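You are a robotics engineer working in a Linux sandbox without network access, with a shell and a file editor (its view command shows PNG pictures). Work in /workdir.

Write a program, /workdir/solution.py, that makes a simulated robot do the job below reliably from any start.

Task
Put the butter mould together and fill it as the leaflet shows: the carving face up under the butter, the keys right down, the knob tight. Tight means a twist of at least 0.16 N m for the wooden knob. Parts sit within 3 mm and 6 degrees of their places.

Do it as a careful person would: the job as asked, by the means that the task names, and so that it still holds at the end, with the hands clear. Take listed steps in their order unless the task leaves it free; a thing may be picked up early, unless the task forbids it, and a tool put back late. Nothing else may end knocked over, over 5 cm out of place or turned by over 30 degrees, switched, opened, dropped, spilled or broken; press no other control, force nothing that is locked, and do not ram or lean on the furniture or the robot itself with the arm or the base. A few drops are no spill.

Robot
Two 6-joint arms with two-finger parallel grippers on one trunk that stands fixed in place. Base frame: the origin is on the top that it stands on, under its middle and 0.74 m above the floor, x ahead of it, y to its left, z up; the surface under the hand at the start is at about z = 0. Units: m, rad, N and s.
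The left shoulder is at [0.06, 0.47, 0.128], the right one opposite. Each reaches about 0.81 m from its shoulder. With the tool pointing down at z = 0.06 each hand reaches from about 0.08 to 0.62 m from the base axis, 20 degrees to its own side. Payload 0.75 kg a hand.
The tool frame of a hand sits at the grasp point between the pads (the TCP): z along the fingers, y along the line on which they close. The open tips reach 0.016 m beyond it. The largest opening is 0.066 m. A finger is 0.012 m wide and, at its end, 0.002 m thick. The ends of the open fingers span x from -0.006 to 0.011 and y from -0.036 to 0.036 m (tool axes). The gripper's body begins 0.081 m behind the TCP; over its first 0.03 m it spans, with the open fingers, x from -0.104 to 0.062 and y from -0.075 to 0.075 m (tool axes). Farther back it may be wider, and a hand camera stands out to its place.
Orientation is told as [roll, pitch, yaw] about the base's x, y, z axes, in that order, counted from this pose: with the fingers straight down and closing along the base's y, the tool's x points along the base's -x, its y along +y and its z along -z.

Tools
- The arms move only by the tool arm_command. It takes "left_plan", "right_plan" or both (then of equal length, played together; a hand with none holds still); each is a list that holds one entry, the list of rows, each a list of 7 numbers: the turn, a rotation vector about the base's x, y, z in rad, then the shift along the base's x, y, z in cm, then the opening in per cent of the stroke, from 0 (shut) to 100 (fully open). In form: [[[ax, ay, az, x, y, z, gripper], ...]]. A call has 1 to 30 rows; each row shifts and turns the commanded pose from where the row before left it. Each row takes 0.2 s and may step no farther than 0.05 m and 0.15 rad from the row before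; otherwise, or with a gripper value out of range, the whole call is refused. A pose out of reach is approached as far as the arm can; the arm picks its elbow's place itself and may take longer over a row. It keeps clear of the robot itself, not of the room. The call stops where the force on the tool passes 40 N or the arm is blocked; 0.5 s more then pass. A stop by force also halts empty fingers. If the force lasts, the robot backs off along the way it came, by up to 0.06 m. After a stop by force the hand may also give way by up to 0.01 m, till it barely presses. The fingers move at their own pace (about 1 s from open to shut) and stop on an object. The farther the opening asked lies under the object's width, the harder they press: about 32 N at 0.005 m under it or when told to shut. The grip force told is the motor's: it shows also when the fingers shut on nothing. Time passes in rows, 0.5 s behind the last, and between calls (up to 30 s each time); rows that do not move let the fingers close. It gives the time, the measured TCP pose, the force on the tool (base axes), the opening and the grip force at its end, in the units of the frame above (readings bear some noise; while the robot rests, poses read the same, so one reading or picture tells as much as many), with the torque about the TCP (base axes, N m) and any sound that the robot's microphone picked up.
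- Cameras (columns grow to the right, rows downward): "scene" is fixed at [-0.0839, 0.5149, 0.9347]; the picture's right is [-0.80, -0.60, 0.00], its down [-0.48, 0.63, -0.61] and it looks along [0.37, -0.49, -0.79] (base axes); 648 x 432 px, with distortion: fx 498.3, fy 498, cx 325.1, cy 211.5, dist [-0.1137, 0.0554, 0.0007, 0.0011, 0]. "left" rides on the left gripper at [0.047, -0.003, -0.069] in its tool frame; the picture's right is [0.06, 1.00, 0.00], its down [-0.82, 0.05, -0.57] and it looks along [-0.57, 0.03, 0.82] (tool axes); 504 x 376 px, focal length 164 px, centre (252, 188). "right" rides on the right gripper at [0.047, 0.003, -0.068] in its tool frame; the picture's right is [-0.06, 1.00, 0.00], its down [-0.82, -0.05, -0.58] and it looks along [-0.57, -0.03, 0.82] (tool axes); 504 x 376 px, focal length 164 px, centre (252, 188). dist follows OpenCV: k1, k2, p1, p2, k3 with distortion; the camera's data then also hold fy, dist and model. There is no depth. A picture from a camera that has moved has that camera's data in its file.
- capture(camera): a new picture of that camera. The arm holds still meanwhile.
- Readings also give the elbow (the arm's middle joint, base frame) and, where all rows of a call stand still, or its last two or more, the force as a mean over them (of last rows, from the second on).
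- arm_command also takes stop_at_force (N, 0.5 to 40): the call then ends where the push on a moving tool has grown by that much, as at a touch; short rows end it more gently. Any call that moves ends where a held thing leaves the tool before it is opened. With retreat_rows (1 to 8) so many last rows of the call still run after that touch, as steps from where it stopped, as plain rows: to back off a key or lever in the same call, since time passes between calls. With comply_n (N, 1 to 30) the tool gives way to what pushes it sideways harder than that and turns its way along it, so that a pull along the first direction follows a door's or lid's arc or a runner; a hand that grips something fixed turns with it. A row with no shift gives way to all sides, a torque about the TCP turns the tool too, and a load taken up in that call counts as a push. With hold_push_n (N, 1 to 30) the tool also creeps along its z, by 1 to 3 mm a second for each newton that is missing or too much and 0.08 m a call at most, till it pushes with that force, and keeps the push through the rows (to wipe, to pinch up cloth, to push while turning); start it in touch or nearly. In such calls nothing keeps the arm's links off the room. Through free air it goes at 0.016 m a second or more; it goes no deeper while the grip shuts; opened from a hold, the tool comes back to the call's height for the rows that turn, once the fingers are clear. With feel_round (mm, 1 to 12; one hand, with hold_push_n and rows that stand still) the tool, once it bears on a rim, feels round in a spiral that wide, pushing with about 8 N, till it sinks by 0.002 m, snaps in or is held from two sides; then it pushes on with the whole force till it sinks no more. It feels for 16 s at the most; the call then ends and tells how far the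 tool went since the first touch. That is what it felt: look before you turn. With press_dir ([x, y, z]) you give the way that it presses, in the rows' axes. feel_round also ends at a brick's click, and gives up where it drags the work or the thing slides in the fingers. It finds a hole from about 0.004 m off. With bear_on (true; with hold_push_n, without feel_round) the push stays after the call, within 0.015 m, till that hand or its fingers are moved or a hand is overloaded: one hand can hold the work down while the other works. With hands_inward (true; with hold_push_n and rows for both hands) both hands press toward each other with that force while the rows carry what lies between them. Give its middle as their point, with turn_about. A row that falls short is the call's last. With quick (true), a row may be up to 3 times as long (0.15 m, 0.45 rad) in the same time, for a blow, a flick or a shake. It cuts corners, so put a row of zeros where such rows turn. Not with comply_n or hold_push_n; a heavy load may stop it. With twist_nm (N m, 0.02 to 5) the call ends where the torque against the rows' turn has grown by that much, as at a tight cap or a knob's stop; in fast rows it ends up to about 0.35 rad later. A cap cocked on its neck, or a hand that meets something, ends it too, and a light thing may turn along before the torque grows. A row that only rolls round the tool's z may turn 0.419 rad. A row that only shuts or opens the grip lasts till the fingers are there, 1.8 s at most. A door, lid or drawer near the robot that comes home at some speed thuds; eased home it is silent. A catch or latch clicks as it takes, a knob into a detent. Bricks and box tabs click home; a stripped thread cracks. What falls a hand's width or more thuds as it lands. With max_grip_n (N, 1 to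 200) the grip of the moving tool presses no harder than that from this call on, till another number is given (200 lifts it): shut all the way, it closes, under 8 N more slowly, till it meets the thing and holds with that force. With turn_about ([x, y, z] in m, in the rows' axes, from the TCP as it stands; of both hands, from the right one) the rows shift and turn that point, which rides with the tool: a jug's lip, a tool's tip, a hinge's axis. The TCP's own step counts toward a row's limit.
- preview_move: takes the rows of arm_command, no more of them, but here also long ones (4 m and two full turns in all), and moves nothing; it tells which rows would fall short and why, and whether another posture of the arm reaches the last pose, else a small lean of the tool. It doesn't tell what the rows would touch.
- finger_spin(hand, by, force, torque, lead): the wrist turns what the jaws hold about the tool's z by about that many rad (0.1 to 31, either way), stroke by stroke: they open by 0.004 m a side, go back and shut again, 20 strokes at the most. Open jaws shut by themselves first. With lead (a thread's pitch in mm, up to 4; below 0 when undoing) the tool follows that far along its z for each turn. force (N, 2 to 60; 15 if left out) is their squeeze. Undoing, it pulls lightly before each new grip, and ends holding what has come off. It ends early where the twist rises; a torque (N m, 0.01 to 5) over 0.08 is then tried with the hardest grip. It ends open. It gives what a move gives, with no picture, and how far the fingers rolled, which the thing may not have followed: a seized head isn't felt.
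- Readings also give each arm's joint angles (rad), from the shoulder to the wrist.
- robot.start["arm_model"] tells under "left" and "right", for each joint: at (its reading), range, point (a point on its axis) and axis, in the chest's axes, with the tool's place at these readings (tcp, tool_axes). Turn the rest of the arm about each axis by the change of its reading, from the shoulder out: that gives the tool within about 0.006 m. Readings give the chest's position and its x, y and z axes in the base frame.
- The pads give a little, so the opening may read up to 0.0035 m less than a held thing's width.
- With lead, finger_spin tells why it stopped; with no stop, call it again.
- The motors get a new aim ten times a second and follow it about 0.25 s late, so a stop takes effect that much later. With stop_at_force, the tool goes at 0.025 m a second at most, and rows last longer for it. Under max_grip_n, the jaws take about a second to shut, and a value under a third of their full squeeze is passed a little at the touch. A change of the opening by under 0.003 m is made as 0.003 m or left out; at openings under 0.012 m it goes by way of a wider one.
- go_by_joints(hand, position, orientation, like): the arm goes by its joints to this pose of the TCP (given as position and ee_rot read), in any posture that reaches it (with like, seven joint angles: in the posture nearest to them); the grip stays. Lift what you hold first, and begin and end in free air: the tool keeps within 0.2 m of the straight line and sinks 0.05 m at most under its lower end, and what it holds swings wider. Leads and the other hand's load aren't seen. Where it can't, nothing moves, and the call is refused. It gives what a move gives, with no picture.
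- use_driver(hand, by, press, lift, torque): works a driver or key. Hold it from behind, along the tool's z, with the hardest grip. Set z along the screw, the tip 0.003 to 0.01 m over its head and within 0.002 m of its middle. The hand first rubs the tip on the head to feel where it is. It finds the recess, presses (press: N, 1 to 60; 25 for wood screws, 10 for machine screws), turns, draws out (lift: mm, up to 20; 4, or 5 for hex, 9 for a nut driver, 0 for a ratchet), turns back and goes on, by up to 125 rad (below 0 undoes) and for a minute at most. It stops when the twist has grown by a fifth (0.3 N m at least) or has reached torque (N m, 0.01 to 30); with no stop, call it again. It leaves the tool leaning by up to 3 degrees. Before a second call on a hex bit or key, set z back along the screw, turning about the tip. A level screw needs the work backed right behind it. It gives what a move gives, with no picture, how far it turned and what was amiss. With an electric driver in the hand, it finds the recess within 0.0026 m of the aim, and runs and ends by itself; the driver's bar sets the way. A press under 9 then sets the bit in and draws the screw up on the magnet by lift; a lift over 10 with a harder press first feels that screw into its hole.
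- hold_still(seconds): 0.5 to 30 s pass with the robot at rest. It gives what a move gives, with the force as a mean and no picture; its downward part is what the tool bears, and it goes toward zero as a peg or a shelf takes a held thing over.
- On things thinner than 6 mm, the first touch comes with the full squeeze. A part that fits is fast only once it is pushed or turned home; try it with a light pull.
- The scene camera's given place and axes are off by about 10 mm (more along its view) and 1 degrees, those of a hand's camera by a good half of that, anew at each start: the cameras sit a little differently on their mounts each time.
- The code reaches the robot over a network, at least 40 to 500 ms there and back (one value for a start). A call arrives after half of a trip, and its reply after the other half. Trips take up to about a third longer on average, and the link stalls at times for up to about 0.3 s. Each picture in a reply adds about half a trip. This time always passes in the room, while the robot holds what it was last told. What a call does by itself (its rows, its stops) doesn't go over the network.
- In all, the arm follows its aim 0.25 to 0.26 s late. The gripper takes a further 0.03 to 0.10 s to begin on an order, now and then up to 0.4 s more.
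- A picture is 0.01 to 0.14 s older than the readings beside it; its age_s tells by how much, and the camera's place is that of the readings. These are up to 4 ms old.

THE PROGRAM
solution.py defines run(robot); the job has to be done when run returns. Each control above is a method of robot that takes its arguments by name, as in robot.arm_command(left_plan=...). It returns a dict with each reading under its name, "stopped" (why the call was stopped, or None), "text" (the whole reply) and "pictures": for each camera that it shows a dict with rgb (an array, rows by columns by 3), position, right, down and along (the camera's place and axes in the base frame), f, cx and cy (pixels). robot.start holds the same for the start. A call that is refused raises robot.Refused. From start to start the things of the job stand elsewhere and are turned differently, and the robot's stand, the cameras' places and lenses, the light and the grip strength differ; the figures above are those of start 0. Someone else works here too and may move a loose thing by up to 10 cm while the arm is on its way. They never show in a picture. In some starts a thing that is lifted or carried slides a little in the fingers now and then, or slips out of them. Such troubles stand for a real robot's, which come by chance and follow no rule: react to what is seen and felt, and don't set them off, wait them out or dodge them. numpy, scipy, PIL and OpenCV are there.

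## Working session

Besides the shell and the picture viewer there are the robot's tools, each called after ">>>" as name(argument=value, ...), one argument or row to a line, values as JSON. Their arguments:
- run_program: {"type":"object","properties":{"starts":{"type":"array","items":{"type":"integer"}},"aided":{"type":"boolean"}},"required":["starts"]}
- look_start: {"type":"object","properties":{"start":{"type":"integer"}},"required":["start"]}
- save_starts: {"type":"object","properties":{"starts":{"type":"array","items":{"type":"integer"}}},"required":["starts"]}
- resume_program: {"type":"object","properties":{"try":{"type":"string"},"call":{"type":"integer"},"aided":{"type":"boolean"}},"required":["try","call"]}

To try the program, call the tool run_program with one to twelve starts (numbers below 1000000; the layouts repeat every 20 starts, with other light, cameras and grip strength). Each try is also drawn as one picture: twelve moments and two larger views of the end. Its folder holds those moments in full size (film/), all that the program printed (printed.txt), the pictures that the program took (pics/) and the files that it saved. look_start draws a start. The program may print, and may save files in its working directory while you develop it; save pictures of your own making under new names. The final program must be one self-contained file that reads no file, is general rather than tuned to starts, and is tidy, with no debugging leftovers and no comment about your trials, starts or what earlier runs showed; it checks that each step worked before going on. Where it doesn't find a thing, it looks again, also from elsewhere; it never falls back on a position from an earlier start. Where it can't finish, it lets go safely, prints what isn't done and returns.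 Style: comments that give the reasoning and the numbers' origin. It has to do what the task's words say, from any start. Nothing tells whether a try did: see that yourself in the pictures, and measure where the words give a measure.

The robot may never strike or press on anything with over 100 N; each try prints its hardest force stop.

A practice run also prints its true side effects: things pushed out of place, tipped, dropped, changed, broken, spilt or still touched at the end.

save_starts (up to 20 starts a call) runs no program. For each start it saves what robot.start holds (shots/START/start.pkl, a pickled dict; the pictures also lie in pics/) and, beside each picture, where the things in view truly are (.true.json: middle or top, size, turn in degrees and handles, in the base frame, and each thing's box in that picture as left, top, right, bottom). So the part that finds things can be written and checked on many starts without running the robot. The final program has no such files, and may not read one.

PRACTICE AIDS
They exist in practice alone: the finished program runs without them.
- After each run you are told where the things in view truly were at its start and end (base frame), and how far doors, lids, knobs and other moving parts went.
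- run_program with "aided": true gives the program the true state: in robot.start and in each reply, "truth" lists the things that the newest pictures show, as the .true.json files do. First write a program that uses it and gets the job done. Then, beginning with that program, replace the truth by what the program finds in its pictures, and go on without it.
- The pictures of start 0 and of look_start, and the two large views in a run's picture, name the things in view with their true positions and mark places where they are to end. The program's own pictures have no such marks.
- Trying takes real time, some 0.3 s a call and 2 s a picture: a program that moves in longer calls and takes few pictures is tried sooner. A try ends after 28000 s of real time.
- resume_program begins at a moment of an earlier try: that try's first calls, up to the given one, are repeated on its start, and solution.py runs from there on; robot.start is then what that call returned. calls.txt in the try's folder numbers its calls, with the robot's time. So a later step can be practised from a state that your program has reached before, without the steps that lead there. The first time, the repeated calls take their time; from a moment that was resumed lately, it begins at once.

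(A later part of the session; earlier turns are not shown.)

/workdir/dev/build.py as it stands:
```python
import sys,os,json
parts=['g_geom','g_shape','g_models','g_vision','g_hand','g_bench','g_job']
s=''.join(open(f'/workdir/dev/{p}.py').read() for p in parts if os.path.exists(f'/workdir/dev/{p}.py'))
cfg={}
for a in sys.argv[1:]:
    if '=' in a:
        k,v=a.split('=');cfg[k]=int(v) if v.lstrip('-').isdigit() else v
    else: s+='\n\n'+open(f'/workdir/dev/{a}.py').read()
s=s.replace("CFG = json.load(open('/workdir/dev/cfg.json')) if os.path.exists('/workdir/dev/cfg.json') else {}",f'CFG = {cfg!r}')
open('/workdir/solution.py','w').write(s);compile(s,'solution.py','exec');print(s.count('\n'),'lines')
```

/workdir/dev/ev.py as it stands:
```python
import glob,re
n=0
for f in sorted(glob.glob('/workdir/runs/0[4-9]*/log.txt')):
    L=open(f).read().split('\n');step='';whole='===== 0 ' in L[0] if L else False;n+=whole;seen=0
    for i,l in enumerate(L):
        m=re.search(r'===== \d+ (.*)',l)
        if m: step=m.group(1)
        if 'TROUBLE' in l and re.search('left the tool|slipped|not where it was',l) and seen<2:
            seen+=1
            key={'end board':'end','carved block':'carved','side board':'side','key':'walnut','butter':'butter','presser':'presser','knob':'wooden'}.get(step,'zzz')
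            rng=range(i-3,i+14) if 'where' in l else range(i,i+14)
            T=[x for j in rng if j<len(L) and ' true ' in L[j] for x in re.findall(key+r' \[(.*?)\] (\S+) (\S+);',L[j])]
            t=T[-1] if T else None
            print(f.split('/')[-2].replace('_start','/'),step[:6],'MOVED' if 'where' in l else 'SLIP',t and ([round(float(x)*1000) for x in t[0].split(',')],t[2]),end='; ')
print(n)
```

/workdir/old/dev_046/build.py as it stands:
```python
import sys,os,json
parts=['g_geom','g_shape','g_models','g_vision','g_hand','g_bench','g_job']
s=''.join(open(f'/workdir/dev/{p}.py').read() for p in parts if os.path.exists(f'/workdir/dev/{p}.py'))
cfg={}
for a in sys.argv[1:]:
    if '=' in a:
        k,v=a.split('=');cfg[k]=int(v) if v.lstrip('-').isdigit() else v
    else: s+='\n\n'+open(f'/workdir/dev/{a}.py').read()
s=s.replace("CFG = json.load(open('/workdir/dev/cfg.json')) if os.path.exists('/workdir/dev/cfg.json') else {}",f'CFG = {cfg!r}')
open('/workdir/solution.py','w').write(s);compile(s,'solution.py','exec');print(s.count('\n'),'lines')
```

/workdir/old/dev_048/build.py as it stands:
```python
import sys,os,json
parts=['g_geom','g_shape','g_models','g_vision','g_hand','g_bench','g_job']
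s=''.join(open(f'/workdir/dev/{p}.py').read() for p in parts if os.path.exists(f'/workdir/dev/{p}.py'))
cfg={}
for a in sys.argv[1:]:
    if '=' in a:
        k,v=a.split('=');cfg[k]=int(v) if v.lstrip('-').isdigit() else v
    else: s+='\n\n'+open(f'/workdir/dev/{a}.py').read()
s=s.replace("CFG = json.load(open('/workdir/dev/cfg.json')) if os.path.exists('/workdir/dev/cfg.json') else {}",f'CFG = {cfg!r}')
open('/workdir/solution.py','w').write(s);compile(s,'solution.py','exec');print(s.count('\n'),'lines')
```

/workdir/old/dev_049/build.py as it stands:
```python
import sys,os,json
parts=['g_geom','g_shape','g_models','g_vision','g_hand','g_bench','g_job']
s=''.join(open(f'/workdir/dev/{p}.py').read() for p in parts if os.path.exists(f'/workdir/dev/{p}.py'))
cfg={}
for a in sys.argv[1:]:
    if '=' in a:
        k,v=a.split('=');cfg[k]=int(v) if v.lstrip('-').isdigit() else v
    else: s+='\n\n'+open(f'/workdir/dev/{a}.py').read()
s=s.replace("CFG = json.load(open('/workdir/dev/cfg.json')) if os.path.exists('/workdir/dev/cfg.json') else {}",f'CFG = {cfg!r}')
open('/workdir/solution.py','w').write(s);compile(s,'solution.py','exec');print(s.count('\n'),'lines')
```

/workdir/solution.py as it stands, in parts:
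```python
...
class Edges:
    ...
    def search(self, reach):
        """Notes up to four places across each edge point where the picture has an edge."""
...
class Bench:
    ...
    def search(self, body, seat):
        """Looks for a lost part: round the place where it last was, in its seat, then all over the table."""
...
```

View /workdir/runs/051_start112/film.png

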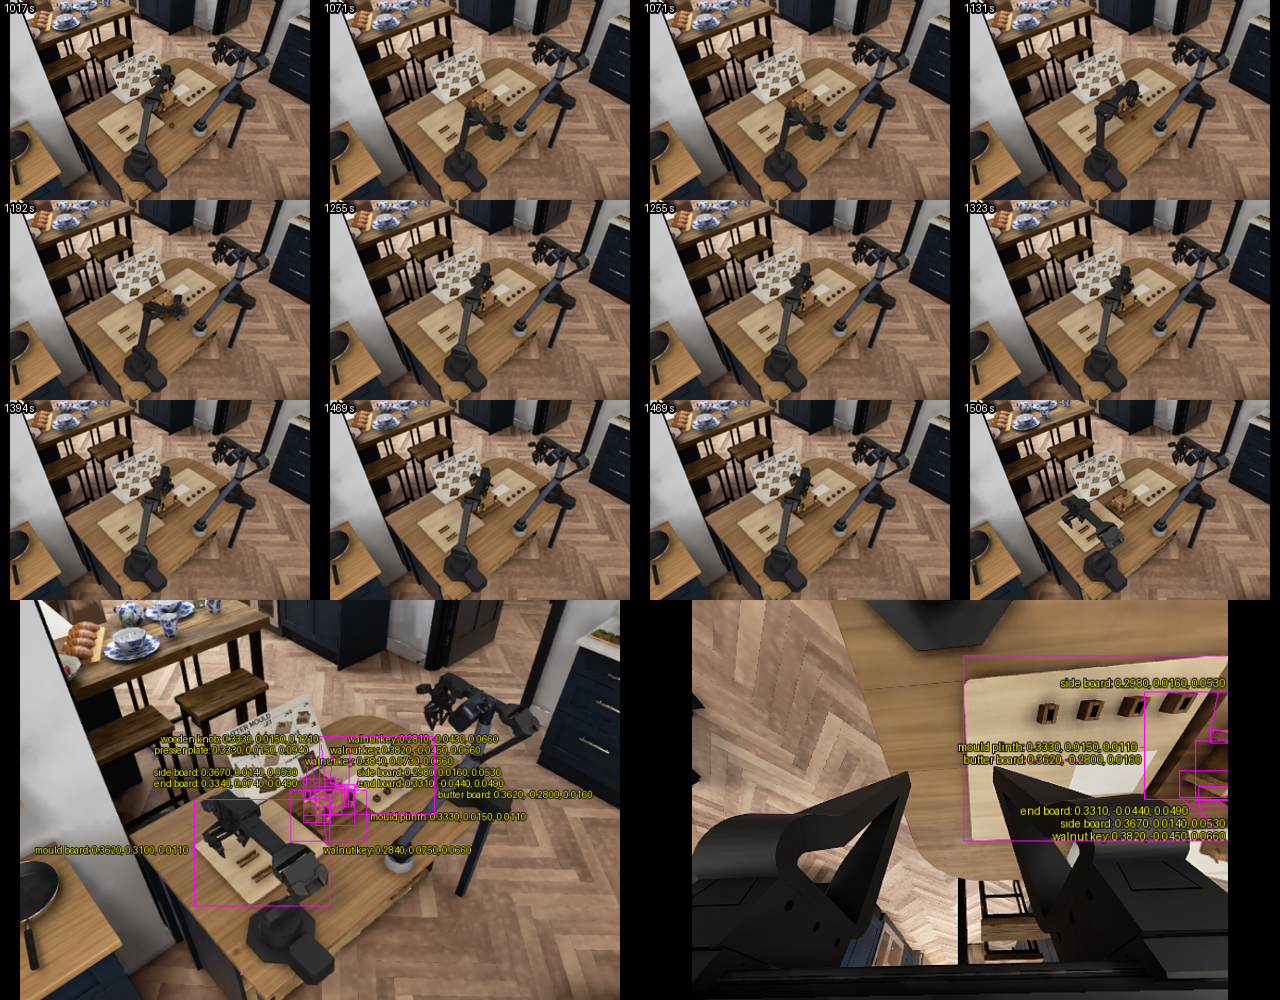

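>>> run_program(
  starts=[105,106,116,117,118,119,120,121,122,123],
  aided=true,
)

```text
start 105: the program ran to its end; ended at 1707 s after 848 calls; force stops 0; side effects: none; picture: runs/052_start105/film.png
truly, at the start (base frame, m): mould plinth middle [0.335, 0.015, 0.011], turned -90.0 degrees; end board middle [0.301, 0.412, 0.045], turned 2.0 degrees; side board middle [0.262, 0.38, 0.041], turned -90.0 degrees; end board middle [0.302, 0.18, 0.045], turned -90.0 degrees; side board middle [0.347, 0.38, 0.041], turned -90.0 degrees; walnut key middle [0.251, -0.155, 0.046], turned -90.0 degrees; walnut key middle [0.25, -0.215, 0.046], turned -90.0 degrees; walnut key middle [0.25, -0.275, 0.046], turned -90.0 degrees; walnut key middle [0.25, -0.335, 0.046], turned -90.0 degrees; carved block middle [0.482, 0.341, 0.016], turned 61.0 degrees; butter block middle [0.472, -0.088, 0.027], turned 88.0 degrees; presser plate middle [0.385, -0.388, 0.032], turned -15.0 degrees; wooden knob middle [0.472, -0.26, 0.027], turned -90.0 degrees; mould board middle [0.362, 0.31, 0.011], turned -90.0 degrees; butter board middle [0.362, -0.28, 0.016], turned -90.0 degrees; butter mould leaflet middle [0.635, 0.015, 0.133], turned -90.0 degrees
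truly, at the end (base frame, m): mould plinth middle [0.335, 0.016, 0.011], turned -90.0 degrees; end board middle [0.334, -0.043, 0.049], turned -91.0 degrees; side board middle [0.369, 0.016, 0.053], turned -91.0 degrees; end board middle [0.335, 0.075, 0.049], turned -91.0 degrees; side board middle [0.3, 0.017, 0.053], turned -91.0 degrees; walnut key middle [0.386, 0.075, 0.066], turned -91.0 degrees; walnut key middle [0.285, 0.075, 0.066], turned 89.0 degrees; walnut key middle [0.384, -0.043, 0.066], turned -91.0 degrees; walnut key middle [0.284, -0.042, 0.066], turned 89.0 degrees; presser plate middle [0.335, 0.017, 0.094], turned -92.0 degrees; wooden knob middle [0.335, 0.017, 0.121], turned 108.0 degrees; mould board middle [0.362, 0.31, 0.011], turned -90.0 degrees; butter board middle [0.362, -0.28, 0.016], turned -90.0 degrees
Trouble: the left arm was stopped in row 7 (left hand): the held thing left the tool; the commanded pose is now the measured one.
The mould is together and filled, and the knob is tight.
0:survey@0 1:end@43 2:end@76 3:carved@108 4:side@138 5:side@196 6:key@251 7:key@293 8:key@335 9:key@375 10:butter@425 11:presser@483 12:knob@517 ! 13:search@566 14:review@617 15:knob@619 16:end@847 t 1707 cpu 187

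start 106: the program ran to its end; ended at 1307 s after 646 calls; force stops 0; side effects: none; picture: runs/052_start106/film.png
truly, at the start (base frame, m): mould plinth middle [0.335, 0.015, 0.011], turned -90.0 degrees; end board middle [0.302, 0.25, 0.045], turned -90.0 degrees; side board middle [0.262, 0.38, 0.041], turned -90.0 degrees; end board middle [0.302, 0.18, 0.045], turned -90.0 degrees; side board middle [0.347, 0.38, 0.041], turned -90.0 degrees; walnut key middle [0.251, -0.155, 0.046], turned -90.0 degrees; walnut key middle [0.25, -0.215, 0.046], turned -90.0 degrees; walnut key middle [0.25, -0.275, 0.046], turned -90.0 degrees; walnut key middle [0.25, -0.335, 0.046], turned -90.0 degrees; carved block middle [0.506, 0.388, 0.016], turned -148.0 degrees; butter block middle [0.428, -0.164, 0.029], turned -70.0 degrees; presser plate middle [0.502, -0.345, 0.032], turned 24.0 degrees; wooden knob middle [0.472, -0.26, 0.027], turned -90.0 degrees; mould board middle [0.362, 0.31, 0.011], turned -90.0 degrees; butter board middle [0.362, -0.28, 0.016], turned -90.0 degrees; butter mould leaflet middle [0.635, 0.015, 0.133], turned -90.0 degrees
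truly, at the end (base frame, m): mould plinth middle [0.334, 0.017, 0.011], turned -90.0 degrees; end board middle [0.334, -0.042, 0.049], turned -91.0 degrees; side board middle [0.369, 0.016, 0.053], turned -91.0 degrees; end board middle [0.334, 0.076, 0.049], turned -91.0 degrees; side board middle [0.3, 0.017, 0.053], turned -91.0 degrees; walnut key middle [0.385, 0.075, 0.066], turned -91.0 degrees; walnut key middle [0.284, 0.076, 0.066], turned 89.0 degrees; walnut key middle [0.384, -0.043, 0.066], turned -91.0 degrees; walnut key middle [0.283, -0.042, 0.066], turned 90.0 degrees; butter block middle [0.333, 0.016, 0.053], turned -91.0 degrees; presser plate middle [0.335, 0.017, 0.094], turned 88.0 degrees; wooden knob middle [0.335, 0.017, 0.121], turned 86.0 degrees; mould board middle [0.362, 0.31, 0.011], turned -90.0 degrees; butter board middle [0.362, -0.28, 0.016], turned -90.0 degrees
The mould is together and filled, and the knob is tight.
0:survey@0 1:end@43 2:end@75 3:carved@107 4:side@136 5:side@194 6:key@249 7:key@298 8:key@339 9:key@379 10:butter@421 11:presser@456 12:knob@489 13:end@645 t 1307 cpu 120

start 116: the program ran to its end; ended at 1452 s after 716 calls; force stops 0; side effects: none; picture: runs/052_start116/film.png
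truly, at the start (base frame, m): mould plinth middle [0.335, 0.065, 0.011], turned -90.0 degrees; end board middle [0.302, 0.3, 0.045], turned -90.0 degrees; side board middle [0.262, 0.43, 0.041], turned -90.0 degrees; end board middle [0.302, 0.23, 0.045], turned -90.0 degrees; side board middle [0.347, 0.43, 0.041], turned -90.0 degrees; walnut key middle [0.251, -0.105, 0.046], turned -90.0 degrees; walnut key middle [0.25, -0.165, 0.046], turned -90.0 degrees; walnut key middle [0.25, -0.225, 0.046], turned -90.0 degrees; walnut key middle [0.25, -0.285, 0.046], turned -90.0 degrees; carved block middle [0.486, 0.485, 0.016], turned -4.0 degrees; butter block middle [0.355, -0.134, 0.029], turned 77.0 degrees; presser plate middle [0.404, -0.332, 0.032], turned 173.0 degrees; wooden knob middle [0.472, -0.21, 0.027], turned -90.0 degrees; mould board middle [0.362, 0.36, 0.011], turned -90.0 degrees; butter board middle [0.362, -0.23, 0.016], turned -90.0 degrees; butter mould leaflet middle [0.635, 0.065, 0.133], turned -90.0 degrees
truly, at the end (base frame, m): mould plinth middle [0.337, 0.062, 0.011], turned -90.0 degrees; end board middle [0.337, 0.003, 0.049], turned -90.0 degrees; side board middle [0.372, 0.062, 0.053], turned -90.0 degrees; end board middle [0.337, 0.121, 0.049], turned -91.0 degrees; side board middle [0.302, 0.063, 0.053], turned -91.0 degrees; walnut key middle [0.287, 0.121, 0.066], turned 90.0 degrees; walnut key middle [0.387, 0.003, 0.066], turned -90.0 degrees; walnut key middle [0.388, 0.121, 0.066], turned -90.0 degrees; walnut key middle [0.286, 0.004, 0.066], turned 89.0 degrees; presser plate middle [0.337, 0.062, 0.094], turned -91.0 degrees; wooden knob middle [0.337, 0.062, 0.121], turned 99.0 degrees; mould board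 middle [0.362, 0.36, 0.011], turned -90.0 degrees; butter board middle [0.362, -0.23, 0.016], turned -90.0 degrees
The mould is together and filled, and the knob is tight.
0:survey@0 1:end@43 2:end@76 3:carved@108 4:side@137 5:side@202 6:key@260 7:key@301 8:key@358 9:key@399 10:butter@440 11:presser@486 12:knob@518 13:end@715 t 1452 cpu 120

start 117: the program ran to its end; ended at 1509 s after 709 calls; force stops 0; side effects: none; picture: runs/052_start117/film.png
truly, at the start (base frame, m): mould plinth middle [0.335, 0.015, 0.011], turned -90.0 degrees; end board middle [0.305, 0.304, 0.045], turned -3.0 degrees; side board middle [0.262, 0.38, 0.041], turned -90.0 degrees; end board middle [0.178, 0.141, 0.035], turned 161.0 degrees; side board middle [0.347, 0.38, 0.041], turned -90.0 degrees; walnut key middle [0.251, -0.155, 0.046], turned -90.0 degrees; walnut key middle [0.25, -0.215, 0.046], turned -90.0 degrees; walnut key middle [0.25, -0.275, 0.046], turned -90.0 degrees; walnut key middle [0.25, -0.335, 0.046], turned -90.0 degrees; carved block middle [0.419, 0.388, 0.016], turned -10.0 degrees; butter block middle [0.411, -0.189, 0.029], turned 180.0 degrees; presser plate middle [0.358, -0.409, 0.032], turned -10.0 degrees; wooden knob middle [0.472, -0.26, 0.027], turned -90.0 degrees; mould board middle [0.362, 0.31, 0.011], turned -90.0 degrees; butter board middle [0.362, -0.28, 0.016], turned -90.0 degrees; butter mould leaflet middle [0.635, 0.015, 0.133], turned -90.0 degrees
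truly, at the end (base frame, m): mould plinth middle [0.334, 0.016, 0.011], turned -90.0 degrees; end board middle [0.334, -0.043, 0.049], turned 90.0 degrees; side board middle [0.368, 0.015, 0.053], turned -91.0 degrees; end board middle [0.334, 0.075, 0.049], turned 90.0 degrees; side board middle [0.299, 0.016, 0.053], turned -90.0 degrees; walnut key middle [0.385, 0.075, 0.066], turned -91.0 degrees; walnut key middle [0.284, 0.075, 0.066], turned 90.0 degrees; walnut key middle [0.384, -0.043, 0.066], turned -89.0 degrees; walnut key middle [0.283, -0.043, 0.066], turned 89.0 degrees; presser plate middle [0.334, 0.015, 0.094], turned 88.0 degrees; wooden knob middle [0.334, 0.015, 0.121], turned 98.0 degrees; mould board middle [0.361, 0.31, 0.011], turned -90.0 degrees; butter board middle [0.362, -0.28, 0.016], turned -90.0 degrees
Trouble: the butter is not where it was.
The mould is together and filled, and the knob is tight.
0:survey@0 1:end@43 2:end@77 3:carved@109 4:side@137 5:side@195 6:key@250 7:key@292 8:key@334 9:key@390 10:butter@432 ! 11:search@440 12:review@447 13:butter@449 14:presser@484 15:knob@516 16:end@708 t 1509 cpu 123

start 118: the program ran to its end; ended at 1263 s after 695 calls; force stops 0; side effects: none; picture: runs/052_start118/film.png
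truly, at the start (base frame, m): mould plinth middle [0.335, 0.015, 0.011], turned -90.0 degrees; end board middle [0.302, 0.25, 0.045], turned -90.0 degrees; side board middle [0.262, 0.38, 0.041], turned -90.0 degrees; end board middle [0.302, 0.18, 0.045], turned -90.0 degrees; side board middle [0.347, 0.38, 0.041], turned -90.0 degrees; walnut key middle [0.251, -0.155, 0.046], turned -90.0 degrees; walnut key middle [0.25, -0.215, 0.046], turned -90.0 degrees; walnut key middle [0.25, -0.275, 0.046], turned -90.0 degrees; walnut key middle [0.25, -0.335, 0.046], turned -90.0 degrees; carved block middle [0.49, 0.342, 0.016], turned 102.0 degrees; butter block middle [0.425, -0.164, 0.029], turned -2.0 degrees; presser plate middle [0.401, -0.341, 0.032], turned -94.0 degrees; wooden knob middle [0.472, -0.26, 0.027], turned -90.0 degrees; mould board middle [0.362, 0.31, 0.011], turned -90.0 degrees; butter board middle [0.362, -0.28, 0.016], turned -90.0 degrees; butter mould leaflet middle [0.635, 0.015, 0.133], turned -90.0 degrees
truly, at the end (base frame, m): mould plinth middle [0.334, 0.016, 0.011], turned -90.0 degrees; end board middle [0.333, -0.044, 0.049], turned -90.0 degrees; side board middle [0.368, 0.015, 0.053], turned -91.0 degrees; end board middle [0.334, 0.074, 0.049], turned -90.0 degrees; side board middle [0.299, 0.015, 0.053], turned -91.0 degrees; walnut key middle [0.384, 0.074, 0.066], turned -91.0 degrees; walnut key middle [0.284, 0.074, 0.066], turned 90.0 degrees; walnut key middle [0.383, -0.044, 0.066], turned -91.0 degrees; walnut key middle [0.283, -0.044, 0.066], turned 89.0 degrees; presser plate middle [0.333, 0.015, 0.094], turned -92.0 degrees; wooden knob middle [0.333, 0.015, 0.121], turned 96.0 degrees; mould board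 middle [0.362, 0.31, 0.011], turned -90.0 degrees; butter board middle [0.362, -0.28, 0.016], turned -90.0 degrees
The mould is together and filled, and the knob is tight.
0:survey@0 1:end@43 2:end@85 3:carved@117 4:side@145 5:side@233 6:key@297 7:key@339 8:key@380 9:key@421 10:butter@471 11:presser@506 12:knob@537 13:end@694 t 1263 cpu 122

start 119: the program ran to its end; ended at 1298 s after 754 calls; force stops 0; side effects: none; picture: runs/052_start119/film.png
truly, at the start (base frame, m): mould plinth middle [0.335, -0.085, 0.011], turned -90.0 degrees; end board middle [0.302, 0.15, 0.045], turned -90.0 degrees; side board middle [0.262, 0.28, 0.041], turned -90.0 degrees; end board middle [0.297, 0.376, 0.045], turned -175.0 degrees; side board middle [0.347, 0.28, 0.041], turned -90.0 degrees; walnut key middle [0.25, -0.255, 0.046], turned -90.0 degrees; walnut key middle [0.25, -0.315, 0.046], turned -90.0 degrees; walnut key middle [0.25, -0.375, 0.046], turned -90.0 degrees; walnut key middle [0.25, -0.435, 0.046], turned -90.0 degrees; carved block middle [0.505, 0.196, 0.016], turned 136.0 degrees; butter block middle [0.365, -0.295, 0.029], turned -90.0 degrees; presser plate middle [0.508, -0.456, 0.032], turned -131.0 degrees; wooden knob middle [0.472, -0.36, 0.027], turned -90.0 degrees; mould board middle [0.362, 0.21, 0.011], turned -90.0 degrees; butter board middle [0.362, -0.38, 0.016], turned -90.0 degrees; butter mould leaflet middle [0.635, -0.085, 0.133], turned -90.0 degrees
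truly, at the end (base frame, m): mould plinth middle [0.337, -0.09, 0.011], turned -89.0 degrees; end board middle [0.338, -0.149, 0.049], turned -90.0 degrees; side board middle [0.372, -0.09, 0.053], turned -89.0 degrees; end board middle [0.337, -0.031, 0.049], turned -90.0 degrees; side board middle [0.302, -0.091, 0.053], turned -90.0 degrees; walnut key middle [0.387, -0.031, 0.066], turned -89.0 degrees; walnut key middle [0.286, -0.032, 0.066], turned 90.0 degrees; walnut key middle [0.388, -0.149, 0.066], turned -90.0 degrees; walnut key middle [0.287, -0.15, 0.066], turned 90.0 degrees; carved block middle [0.337, -0.09, 0.028], turned 90.0 degrees; butter block middle [0.337, -0.09, 0.053], turned -90.0 degrees; presser plate middle [0.337, -0.091, 0.094], turned -91.0 degrees; wooden knob middle [0.337, -0.091, 0.121], turned -149.0 degrees; butter board middle [0.362, -0.38, 0.016], turned -90.0 degrees; mould board middle [0.362, 0.21, 0.011], turned -90.0 degrees
The mould is together and filled, and the knob is tight.
0:survey@0 1:end@43 2:end@90 3:carved@123 4:side@152 5:side@256 6:key@329 7:key@370 8:key@412 9:key@453 10:butter@495 11:presser@560 12:knob@595 13:end@753 t 1298 cpu 118

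start 120: the program ran to its end; ended at 1395 s after 723 calls; force stops 0; side effects: none; picture: runs/052_start120/film.png
truly, at the start (base frame, m): mould plinth middle [0.335, -0.085, 0.011], turned -90.0 degrees; end board middle [0.302, 0.15, 0.045], turned -90.0 degrees; side board middle [0.262, 0.28, 0.041], turned -90.0 degrees; end board middle [0.157, 0.078, 0.035], turned -81.0 degrees; side board middle [0.347, 0.28, 0.041], turned -90.0 degrees; walnut key middle [0.25, -0.255, 0.046], turned -90.0 degrees; walnut key middle [0.25, -0.315, 0.046], turned -90.0 degrees; walnut key middle [0.25, -0.375, 0.046], turned -90.0 degrees; walnut key middle [0.25, -0.435, 0.046], turned -90.0 degrees; carved block middle [0.497, 0.34, 0.016], turned -54.0 degrees; butter block middle [0.365, -0.295, 0.029], turned -90.0 degrees; presser plate middle [0.462, -0.497, 0.032], turned -163.0 degrees; wooden knob middle [0.472, -0.36, 0.027], turned -90.0 degrees; mould board middle [0.362, 0.21, 0.011], turned -90.0 degrees; butter board middle [0.362, -0.38, 0.016], turned -90.0 degrees; butter mould leaflet middle [0.638, -0.063, 0.133], turned -90.0 degrees
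truly, at the end (base frame, m): mould plinth middle [0.334, -0.083, 0.011], turned -90.0 degrees; end board middle [0.334, -0.141, 0.049], turned -90.0 degrees; side board middle [0.369, -0.082, 0.053], turned 90.0 degrees; end board middle [0.334, -0.023, 0.049], turned -91.0 degrees; side board middle [0.299, -0.082, 0.053], turned -90.0 degrees; walnut key middle [0.385, -0.023, 0.066], turned -90.0 degrees; walnut key middle [0.284, -0.022, 0.066], turned 90.0 degrees; walnut key middle [0.385, -0.141, 0.066], turned -90.0 degrees; walnut key middle [0.283, -0.14, 0.066], turned 90.0 degrees; carved block middle [0.335, -0.082, 0.028], turned 90.0 degrees; butter block middle [0.335, -0.081, 0.053], turned -91.0 degrees; presser plate middle [0.334, -0.081, 0.094], turned 88.0 degrees; wooden knob middle [0.334, -0.081, 0.121], turned 144.0 degrees; butter board middle [0.362, -0.38, 0.016], turned -90.0 degrees; mould board middle [0.362, 0.21, 0.011], turned -90.0 degrees
The mould is together and filled, and the knob is tight.
0:survey@0 1:end@43 2:end@76 3:carved@108 4:side@138 5:side@232 6:key@287 7:key@329 8:key@387 9:key@436 10:butter@478 11:presser@515 12:knob@550 13:end@722 t 1395 cpu 118

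start 121: the program ran to its end; ended at 1431 s after 754 calls; force stops 0; side effects: none; picture: runs/052_start121/film.png
truly, at the start (base frame, m): mould plinth middle [0.335, 0.015, 0.011], turned -90.0 degrees; end board middle [0.302, 0.25, 0.045], turned -90.0 degrees; side board middle [0.262, 0.38, 0.041], turned -90.0 degrees; end board middle [0.302, 0.18, 0.045], turned -90.0 degrees; side board middle [0.347, 0.38, 0.041], turned -90.0 degrees; walnut key middle [0.25, -0.155, 0.046], turned -90.0 degrees; walnut key middle [0.25, -0.215, 0.046], turned -90.0 degrees; walnut key middle [0.25, -0.275, 0.046], turned -90.0 degrees; walnut key middle [0.25, -0.335, 0.046], turned -90.0 degrees; carved block middle [0.453, 0.277, 0.016], turned 24.0 degrees; butter block middle [0.365, -0.195, 0.029], turned -90.0 degrees; presser plate middle [0.334, -0.331, 0.032], turned -70.0 degrees; wooden knob middle [0.472, -0.26, 0.027], turned -90.0 degrees; butter board middle [0.362, -0.28, 0.016], turned -90.0 degrees; mould board middle [0.362, 0.31, 0.011], turned -90.0 degrees; butter mould leaflet middle [0.636, 0.022, 0.133], turned -90.0 degrees
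truly, at the end (base frame, m): mould plinth middle [0.335, 0.015, 0.011], turned -90.0 degrees; end board middle [0.335, -0.044, 0.049], turned -91.0 degrees; side board middle [0.37, 0.015, 0.053], turned -91.0 degrees; end board middle [0.335, 0.074, 0.049], turned -91.0 degrees; side board middle [0.301, 0.016, 0.053], turned -90.0 degrees; walnut key middle [0.386, 0.074, 0.066], turned -91.0 degrees; walnut key middle [0.285, 0.075, 0.066], turned 90.0 degrees; walnut key middle [0.385, -0.044, 0.066], turned -91.0 degrees; walnut key middle [0.284, -0.043, 0.066], turned 90.0 degrees; presser plate middle [0.335, 0.016, 0.094], turned -91.0 degrees; wooden knob middle [0.335, 0.016, 0.121], turned 100.0 degrees; mould board middle [0.362, 0.31, 0.011], turned -90.0 degrees; butter board middle [0.362, -0.28, 0.016], turned -90.0 degrees
The mould is together and filled, and the knob is tight.
0:survey@0 1:end@43 2:end@76 3:carved@108 4:side@137 5:side@211 6:key@269 7:key@311 8:key@374 9:key@422 10:butter@464 11:presser@523 12:knob@557 13:end@753 t 1431 cpu 124

start 122: the program ran to its end; ended at 1450 s after 676 calls; force stops 0; side effects: none; picture: runs/052_start122/film.png
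truly, at the start (base frame, m): mould plinth middle [0.335, 0.015, 0.011], turned -90.0 degrees; end board middle [0.305, 0.32, 0.045], turned 179.0 degrees; side board middle [0.262, 0.38, 0.041], turned -90.0 degrees; end board middle [0.302, 0.18, 0.045], turned -90.0 degrees; side board middle [0.347, 0.38, 0.041], turned -90.0 degrees; walnut key middle [0.251, -0.155, 0.046], turned -90.0 degrees; walnut key middle [0.25, -0.215, 0.046], turned -90.0 degrees; walnut key middle [0.25, -0.275, 0.046], turned -90.0 degrees; walnut key middle [0.25, -0.335, 0.046], turned -90.0 degrees; carved block middle [0.481, 0.382, 0.016], turned -49.0 degrees; butter block middle [0.365, -0.195, 0.029], turned -90.0 degrees; presser plate middle [0.459, -0.379, 0.032], turned -164.0 degrees; wooden knob middle [0.44, -0.26, 0.027], turned 25.0 degrees; butter board middle [0.362, -0.28, 0.016], turned -90.0 degrees; mould board middle [0.362, 0.31, 0.011], turned -90.0 degrees; butter mould leaflet middle [0.635, 0.015, 0.133], turned -90.0 degrees
truly, at the end (base frame, m): mould plinth middle [0.335, 0.015, 0.011], turned -90.0 degrees; end board middle [0.334, -0.044, 0.049], turned -90.0 degrees; side board middle [0.3, 0.015, 0.053], turned -91.0 degrees; end board middle [0.335, 0.074, 0.049], turned -90.0 degrees; side board middle [0.369, 0.015, 0.053], turned 90.0 degrees; walnut key middle [0.385, 0.073, 0.066], turned -90.0 degrees; walnut key middle [0.284, 0.074, 0.066], turned 90.0 degrees; walnut key middle [0.384, -0.044, 0.066], turned -90.0 degrees; walnut key middle [0.284, -0.044, 0.066], turned 89.0 degrees; presser plate middle [0.334, 0.015, 0.094], turned -92.0 degrees; wooden knob middle [0.334, 0.015, 0.121], turned 35.0 degrees; mould board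 middle [0.362, 0.31, 0.011], turned -90.0 degrees; butter board middle [0.362, -0.28, 0.016], turned -90.0 degrees
The mould is together and filled, and the knob is tight.
0:survey@0 1:end@43 2:end@77 3:carved@109 4:side@139 5:side@216 6:key@271 7:key@313 8:key@355 9:key@402 10:butter@444 11:presser@479 12:knob@513 13:end@675 t 1450 cpu 119

start 123: the program ran to its end; ended at 1364 s after 704 calls; force stops 0; side effects: none; picture: runs/052_start123/film.png
truly, at the start (base frame, m): mould plinth middle [0.335, 0.015, 0.011], turned -90.0 degrees; end board middle [0.302, 0.25, 0.045], turned -90.0 degrees; side board middle [0.262, 0.38, 0.041], turned -90.0 degrees; end board middle [0.218, 0.166, 0.045], turned -91.0 degrees; side board middle [0.347, 0.38, 0.041], turned -90.0 degrees; walnut key middle [0.251, -0.155, 0.046], turned -90.0 degrees; walnut key middle [0.25, -0.215, 0.046], turned -90.0 degrees; walnut key middle [0.25, -0.275, 0.046], turned -90.0 degrees; walnut key middle [0.25, -0.335, 0.046], turned -90.0 degrees; carved block middle [0.488, 0.328, 0.016], turned 37.0 degrees; butter block middle [0.463, -0.162, 0.029], turned 114.0 degrees; presser plate middle [0.389, -0.431, 0.032], turned -168.0 degrees; wooden knob middle [0.472, -0.26, 0.027], turned -90.0 degrees; butter board middle [0.362, -0.28, 0.016], turned -90.0 degrees; mould board middle [0.362, 0.31, 0.011], turned -90.0 degrees; butter mould leaflet middle [0.635, 0.015, 0.133], turned -90.0 degrees
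truly, at the end (base frame, m): mould plinth middle [0.336, 0.012, 0.011], turned -90.0 degrees; end board middle [0.336, -0.048, 0.049], turned -90.0 degrees; side board middle [0.371, 0.011, 0.053], turned -90.0 degrees; end board middle [0.336, 0.071, 0.049], turned -90.0 degrees; side board middle [0.301, 0.011, 0.053], turned -90.0 degrees; walnut key middle [0.386, 0.071, 0.066], turned -90.0 degrees; walnut key middle [0.285, 0.07, 0.066], turned 90.0 degrees; walnut key middle [0.386, -0.048, 0.066], turned -90.0 degrees; walnut key middle [0.285, -0.048, 0.066], turned 90.0 degrees; butter block middle [0.337, 0.011, 0.053], turned 91.0 degrees; presser plate middle [0.336, 0.01, 0.094], turned -92.0 degrees; wooden knob middle [0.336, 0.01, 0.121], turned 96.0 degrees; mould board middle [0.362, 0.31, 0.011], turned -90.0 degrees; butter board middle [0.362, -0.28, 0.016], turned -90.0 degrees
The mould is together and filled, and the knob is tight.
0:survey@0 1:end@43 2:end@76 3:carved@108 4:side@137 5:side@199 6:key@261 7:key@303 8:key@345 9:key@386 10:butter@428 11:presser@475 12:knob@509 13:end@703 t 1364 cpu 124
```

```bash
cd /workdir; mkdir -p old/dev_052 && cp dev/g_*.py dev/x_dev.py old/dev_052/; for d in runs/052_start*; do echo $d; grep "butter est" $d/log.txt | tail -1 | cut -c1-120; grep "roll 0" $d/log.txt | tail -4 | sed 's/.* tw /tw /' | tr '\n' ';'; echo; grep -c "SOUND" $d/log.txt; grep "SOUND\|STOPPED\|REFUSED" $d/log.txt | cut -c1-200 | head -5; done; cat runs/052_start116/printed.txt; ls runs/052_start116
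```

```text
runs/052_start105
[483 842s] butter est [ 0.33 -0.64] is [-1. -1. 42.]
tw 0.24 w 34.6;tw 0.24 w 34.6;tw 0.23 w 34.6;tw 0.33 w 34.6;
0
[563 1024s] STOPPED arm_command stopped in row 7 (left hand): the held thing left the tool; the commanded pose is now the measured one
runs/052_start106
[456 867s] butter est [-1.17  0.49] is [-1.  0. 42.]
tw 0.12 w 34.2;tw 0.25 w 34.2;tw 0.26 w 34.2;tw 0.28 w 34.2;
0
runs/052_start116
[486 948s] butter est [-1.02  0.23] is [-1.  0. 42.]
tw 0.25 w 34.3;tw 0.25 w 34.3;tw 0.26 w 34.3;tw 0.29 w 34.3;
0
runs/052_start117
[484 991s] butter est [ 0.99 -1.6 ] is [ 1. -2. 42.]
tw 0.26 w 34.2;tw 0.24 w 34.2;tw 0.28 w 34.2;tw 0.31 w 34.2;
0
runs/052_start118
[506 852s] butter est [-0.01 -0.61] is [-1. -1. 42.]
tw 0.11 w 34.5;tw 0.25 w 34.5;tw 0.26 w 34.5;tw 0.33 w 34.5;
0
runs/052_start119
[560 912s] butter est [0.99 0.86] is [ 1.  0. 42.]
tw 0.22 w 34.6;tw 0.27 w 34.6;tw 0.26 w 34.6;tw 0.29 w 34.6;
0
runs/052_start120
[515 953s] butter est [0.05 1.21] is [-1.  1. 42.]
tw 0.24 w 34.2;tw 0.24 w 34.2;tw 0.24 w 34.2;tw 0.33 w 34.2;
0
runs/052_start121
[523 943s] butter est [ 1.9  -0.08] is [ 2.  0. 42.]
tw 0.20 w 34.3;tw 0.25 w 34.3;tw 0.27 w 34.3;tw 0.29 w 34.3;
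0
runs/052_start122
[479 969s] butter est [0.5  0.23] is [ 0.  1. 42.]
tw 0.22 w 34.6;tw 0.24 w 34.2;tw 0.30 w 34.2;tw 0.29 w 34.2;
0
runs/052_start123
[475 881s] butter est [-0.14  1.65] is [ 0.  2. 42.]
tw 0.22 w 34.2;tw 0.23 w 34.2;tw 0.26 w 34.2;tw 0.31 w 34.2;
0
The mould is together and filled, and the knob is tight.
0:survey@0 1:end@43 2:end@76 3:carved@108 4:side@137 5:side@202 6:key@260 7:key@301 8:key@358 9:key@399 10:butter@440 11:presser@486 12:knob@518 13:end@715 t 1452 cpu 120
calls.txt
checks.pkl
film
film.png
log.txt
pics
printed.txt
solution.py
views.pkl
```

```bash
cd /workdir; cat dev/g_geom.py dev/g_shape.py
```

```text
"""Puts the butter mould together and fills it, in the leaflet's order.

End boards, carved block, side boards, keys, butter, presser, knob. The parts have under 1 mm of play,
and the arms' readings are off by several mm. So edge models of all things are fitted to the hands'
pictures, which tells where the things are, how the arms err, and how a part lies in the fingers.
Each step checks its outcome. After a trouble the hand backs off, looks for what is amiss, and goes on
with the first step that is still due.
"""
import contextlib
import copy
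import itertools

import cv2
import numpy as np
from scipy.linalg import block_diag
from scipy.spatial import ConvexHull
from scipy.spatial.transform import Rotation

MM = 1e-3
DEG = np.pi / 180
X, Y, Z = np.eye(3)
DOWN = np.diag([-1.0, 1.0, -1.0])  # the tool's axes when its roll, pitch and yaw read zero


# ---------------------------------------------------------------- poses (4 x 4 matrices)

def rot(vector):
    return cv2.Rodrigues(np.asarray(vector, float))[0]


def rotvec(R):
    return Rotation.from_matrix(R).as_rotvec()


def pose(p=(0, 0, 0), R=None, yaw=0.0):
    T = np.eye(4)
    T[:3, :3] = rot(Z * yaw) if R is None else R
    T[:3, 3] = p
    return T


def inv(T):
    return pose(-T[:3, :3].T @ T[:3, 3], T[:3, :3].T)


def apply(T, points):
    return np.asarray(points) @ T[:3, :3].T + T[:3, 3]


def nudged(T, step):
    """T shifted by step[:3] and turned about its own origin by step[3:], in the outer axes."""
    return pose(T[:3, 3] + step[:3], rot(step[3:]) @ T[:3, :3])


def shifted(T, d):
    return pose(T[:3, 3] + d, T[:3, :3])


def gap(A, B):
    """The step for which nudged(B, step) is A."""
    return np.r_[A[:3, 3] - B[:3, 3], rotvec(A[:3, :3] @ B[:3, :3].T)]


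def yaw_of(T):
    return np.arctan2(T[1, 0], T[0, 0])


def wrap(angle, period=2 * np.pi):
    return (angle + period / 2) % period - period / 2


def first(items):
    return items[0]


def unit(v):
    return v / np.linalg.norm(v, axis=-1, keepdims=True)


def norm(v):
    return float(np.linalg.norm(v))


def spread(shift, turn, axes=np.eye(3), pivot=np.zeros(3)):
    """A pose's covariance from standard deviations in mm and degrees: one number, or one for each axis.

    The turns are about a point that lies at pivot from the pose's origin.
    """
    modes = np.kron(np.eye(2), axes)
    modes[:3, 3:] = np.cross(pivot, axes.T).T
    return modes * np.r_[np.ones(3) * shift * MM, np.ones(3) * turn * DEG] ** 2 @ modes.T


class Chain:
    """One arm's kinematics, from the model that the robot gives."""
    USED = [0, 1, 3, 4, 5, 6]  # the third of the seven listed joints has no travel

    def __init__(self, start, side):
        model = start["arm_model"][side]
        chest = np.array([0, 0, start["chest position"][2]])
        self.at = np.array(model["at"])[self.USED]
        self.range = np.array(model["range"])[self.USED]
        self.point = np.array(model["point"])[self.USED] + chest
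        self.axis = unit(np.array(model["axis"])[self.USED])
        axes = Rotation.from_matrix(np.array(model["tool_axes"]).T).as_matrix()
        self.tool = pose(model["tcp"] + chest, axes)

    def forward(self, q):
        """The tool's pose and its Jacobian (rows: shift, then turn)."""
        T, axes, points = np.eye(4), [], []
        for a, c, angle in zip(self.axis, self.point, q - self.at):
            axes.append(T[:3, :3] @ a)
            points.append(apply(T, c))
            R = rot(a * angle)
            T = T @ pose(c - R @ c, R)
        T = T @ self.tool
        return T, np.c_[np.cross(axes, T[:3, 3] - points), axes].T

    def inverse(self, T, q):
        """The joint angles near q that put the tool at T, or None."""
        for _ in range(25):
            now, J = self.forward(q)
            miss = gap(T, now)
            if norm(miss[:3]) < 1e-5 and norm(miss[3:]) < 1e-4:
                return q
            step = np.linalg.solve(J.T @ J + 1e-5 * np.eye(6), J.T @ miss)
            q = q + step * min(1.0, 0.35 / np.abs(step).max())
        return None


# ---------------------------------------------------------------- shapes

def box(x, y, z):
    """The corners of a box, in mm; a single number stands for that much to either side."""
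    spans = [(-s, s) if np.isscalar(s) else s for s in (x, y, z)]
    return np.array([[a, b, c] for a in spans[0] for b in spans[1] for c in spans[2]], float)


def slab(outline, half):
    """An outline of (x, z) points, drawn out along y."""
    return np.array([[x, y, z] for x, z in outline for y in (-half, half)], float)


def turned(profile, sides=24):
    """A turned piece from (radius, z) points."""
    angles = np.arange(sides) * 2 * np.pi / sides
    return np.array([[r * np.cos(a), r * np.sin(a), z] for r, z in profile for a in angles])


def rounded(x, y, radius, levels):
    """A plate with round corners; levels are (inset, z) pairs."""
    angles = np.linspace(0, np.pi / 2, 5)
    return np.array([[sx * (x - radius + (radius - inset) * np.cos(a)),
                      sy * (y - radius + (radius - inset) * np.sin(a)), z]
                     for inset, z in levels for sx in (-1, 1) for sy in (-1, 1) for a in angles])


def rectangle(x, y, z):
    c = box(x, y, (z, z))[[0, 2, 6, 4]]
    return [(c[i], c[(i + 1) % 4]) for i in range(4)]


def oval(x, y, z, long, wide, angle):
    """The sides of a level ellipse with these half axes; the long one is turned from x by angle (degrees)."""
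    t = np.arange(17) * np.pi / 8
    c = apply(pose((x, y, z), yaw=angle * DEG), np.c_[long * np.cos(t), wide * np.sin(t), 0 * t])
    return list(zip(c, c[1:]))


class Solid:
    """A convex piece: the points x with normal . x + offset <= 0 for all its faces."""

    def __init__(self, corners):
        self.hull = ConvexHull(corners)
        planes = np.unique(self.hull.equations.round(7), axis=0)
        self.normal, self.offset = planes[:, :3], planes[:, 3]
        self.centre = corners.mean(0)
        self.radius = np.linalg.norm(corners - self.centre, axis=1).max()

    def depth(self, points):
        """How far inside the points lie (below zero: at least that far outside)."""
        return -(points @ self.normal.T + self.offset).max(1)

    def edges(self):
        h = self.hull
        for i, neighbours in enumerate(h.neighbors):
            for k, j in enumerate(neighbours):
                if j > i and h.equations[i, :3] @ h.equations[j, :3] < 0.99999:
                    a, b = h.points[np.delete(h.simplices[i], k)]
                    yield a, b, h.equations[i, :3], h.equations[j, :3]

    def hides(self, eye, points):
        """Which lines of sight pass through the piece, shrunk a little so that it spares its own edges."""
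        ray = points - eye
        along = np.clip(ray @ (self.centre - eye) / (ray * ray).sum(1), 0, 1)
        near = np.linalg.norm(eye + along[:, None] * ray - self.centre, axis=1) < self.radius
        if near.any():
            slope = ray[near] @ self.normal.T + 1e-12
            cut = -(self.normal @ eye + self.offset + 0.1 * MM) / slope
            enter = np.where(slope < 0, cut, 0).max(1)
            leave = np.where(slope > 0, cut, 1).min(1)
            near[near] = np.maximum(enter, 0) < np.minimum(leave, 1)
        return near


class Shape:
    """A rigid thing made of convex pieces (mm), with a point on each mm of its edges.

    marks are edges that lie in a level face, at height 0 in the underside: a slot's rim, a carving, a paper.
    """

    def __init__(self, *pieces, marks=()):
        self.solids = [Solid(p * MM) for p in pieces]
        self.corners = np.vstack(pieces) * MM
        self.centre = (self.corners.min(0) + self.corners.max(0)) / 2
        self.radius = np.linalg.norm(self.corners - self.centre, axis=1).max()
        runs = [self._run(a * MM, b * MM, *[Z if a[2] else -Z] * 2, 1.0) for a, b in marks]
        for solid in self.solids:
            others = [s for s in self.solids if s is not solid]
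            for a, b, n1, n2 in solid.edges():
                # Where faces meet at under 40 degrees, the edge shows only as an outline.
                run = self._run(a, b, n1, n2, float(n1 @ n2 < np.cos(40 * DEG)))
                # An edge is gone where another piece lies against one of its faces.
                free = np.ones(len(run), bool)
                for face, other_face in ((n1, n2), (n2, n1)):
                    probe = run[:, :3] + 0.05 * MM * (face - unit(other_face - face * (n1 @ n2)))
                    for other in others:
                        free &= other.depth(probe) < 0
                runs.append(run[free])
        table = np.vstack(runs)
        self.points, self.steps, self.n1, self.n2 = (table[:, i:i + 3] for i in (0, 3, 6, 9))
        self.crease = table[:, 12] > 0
        self.probes = np.vstack([self.points[::3], [s.centre for s in self.solids]])  # for collision tests

    @staticmethod
    def _run(a, b, n1, n2, crease):
        count = max(1, round(norm(b - a) / MM))
        points = a + np.outer((np.arange(count) + 0.5) / count, b - a)
        return np.c_[points, np.tile(np.r_[(b - a) / count, n1, n2, crease], (count, 1))]

    def depth(self, points):
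        return np.max([s.depth(points) for s in self.solids], axis=0)

    def hides(self, eye, points):
        hidden = np.zeros(len(points), bool)
        for solid in self.solids:
            hidden |= solid.hides(eye, points)
        return hidden


class Placed:
    """Something with a pose T in the base frame. If it rides on a carrier, it moves with that."""
    carrier = None

    @property
    def T(self):
        return self.carrier.T @ self.local if self.carrier else self.local

    @T.setter
    def T(self, T):
        self.local = inv(self.carrier.T) @ T if self.carrier else T

    def ride(self, carrier):
        self.carrier, self.T = carrier, self.T


class Body(Placed):
    def __init__(self, shape, T, name=""):
        self.shape, self.T, self.name = shape, T, name
        self.seat = None  # its place in the plinth's frame, once it has been put there
        self.source = None  # where it stood before it was first taken
        self.score = 0.0  # its support in the newest picture
        self.grounded = False  # whether a hand keeps it pressed onto the plinth
        self.fresh = False  # whether a hand has lifted it since it was last seen
        self.failures = 0  # how many steps have failed while a hand held it

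    @property
    def corners(self):
        return apply(self.T, self.shape.corners)

    def hides(self, eye, points):
        back = inv(self.T)
        return self.shape.hides(apply(back, eye), apply(back, points))

    def depth(self, points):
        return self.shape.depth(apply(inv(self.T), points))


def clearance(a, b):
    """About how far apart two bodies are; below zero, how deep they run into each other."""
    apart = norm(apply(a.T, a.shape.centre) - apply(b.T, b.shape.centre)) - a.shape.radius - b.shape.radius
    if apart > 0.03:
        return apart
    return -max(p.depth(apply(q.T, q.shape.probes)).max() for p, q in ((a, b), (b, a)))
```

```bash
cd /workdir; python3 dev/build.py; awk 'length>120{print FILENAME": "FNR": "length}' solution.py; python3 - <<'E'
import ast,re,collections
s=open('/workdir/solution.py').read();t=ast.parse(s)
defs=[n.name for n in ast.walk(t) if isinstance(n,(ast.FunctionDef,ast.ClassDef))]
defs+=[x.id for n in t.body if isinstance(n,ast.Assign) for tg in n.targets for x in ast.walk(tg) if isinstance(x,ast.Name)]
defs+=[x.attr for n in ast.walk(t) if isinstance(n,ast.Assign) for tg in n.targets for x in ast.walk(tg) if isinstance(x,ast.Attribute)]
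used=collections.Counter([n.id for n in ast.walk(t) if isinstance(n,ast.Name) and isinstance(n.ctx,ast.Load)]+[n.attr for n in ast.walk(t) if isinstance(n,ast.Attribute) and isinstance(n.ctx,ast.Load)])
print('unused',sorted({d for d in defs if not used[d]}))
print([l for l in s.split('\n') if re.search(r'open\(|pickle|truth"|json|import os|print\(',l)])
E
python3 -m pyflakes solution.py 2>&1 | head; python3 dev/ev.py 2>&1 | tail -30
```

```text
2036 lines
unused ['__len__']
['            print(f"Trouble: {trouble}.")', '    print(f"Not done: {\', \'.join(missing)}." if missing else "The mould is together and filled, and the knob is tight.")']
python3.13: No module named pyflakes
041/47 knob MOVED ([349, -297, 27], '0'); 041/51 side b SLIP None; 041/61 knob MOVED ([191, 83, 17], '0'); 041/70 end bo SLIP ([304, 252, 45], '0'); 041/70 knob MOVED ([444, -356, 27], '0'); 044/57 carved SLIP ([434, 280, 16], '0'); 044/88 end bo SLIP ([301, 253, 45], '0'); 044/88 knob MOVED ([473, -189, 27], '0'); 044/93 butter SLIP ([343, -181, 29], '0'); 047/81 end bo SLIP ([334, -46, 49], '0'); 049/105 carved MOVED ([431, 355, 16], '0'); 049/105 key MOVED None; 049/106 knob MOVED ([194, 63, 17], '180'); 049/111 carved MOVED ([430, 370, 16], '0'); 049/112 knob MOVED ([154, 113, 17], '180'); 049/112 knob MOVED None; 049/113 presse MOVED ([428, -393, 32], '0'); 049/115 end bo SLIP None; 050/112 knob MOVED None; 050/112 knob MOVED None; 052/105 knob SLIP ([60, -56, 16], '65'); 052/117 butter MOVED ([330, -174, 29], '0'); 38
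```

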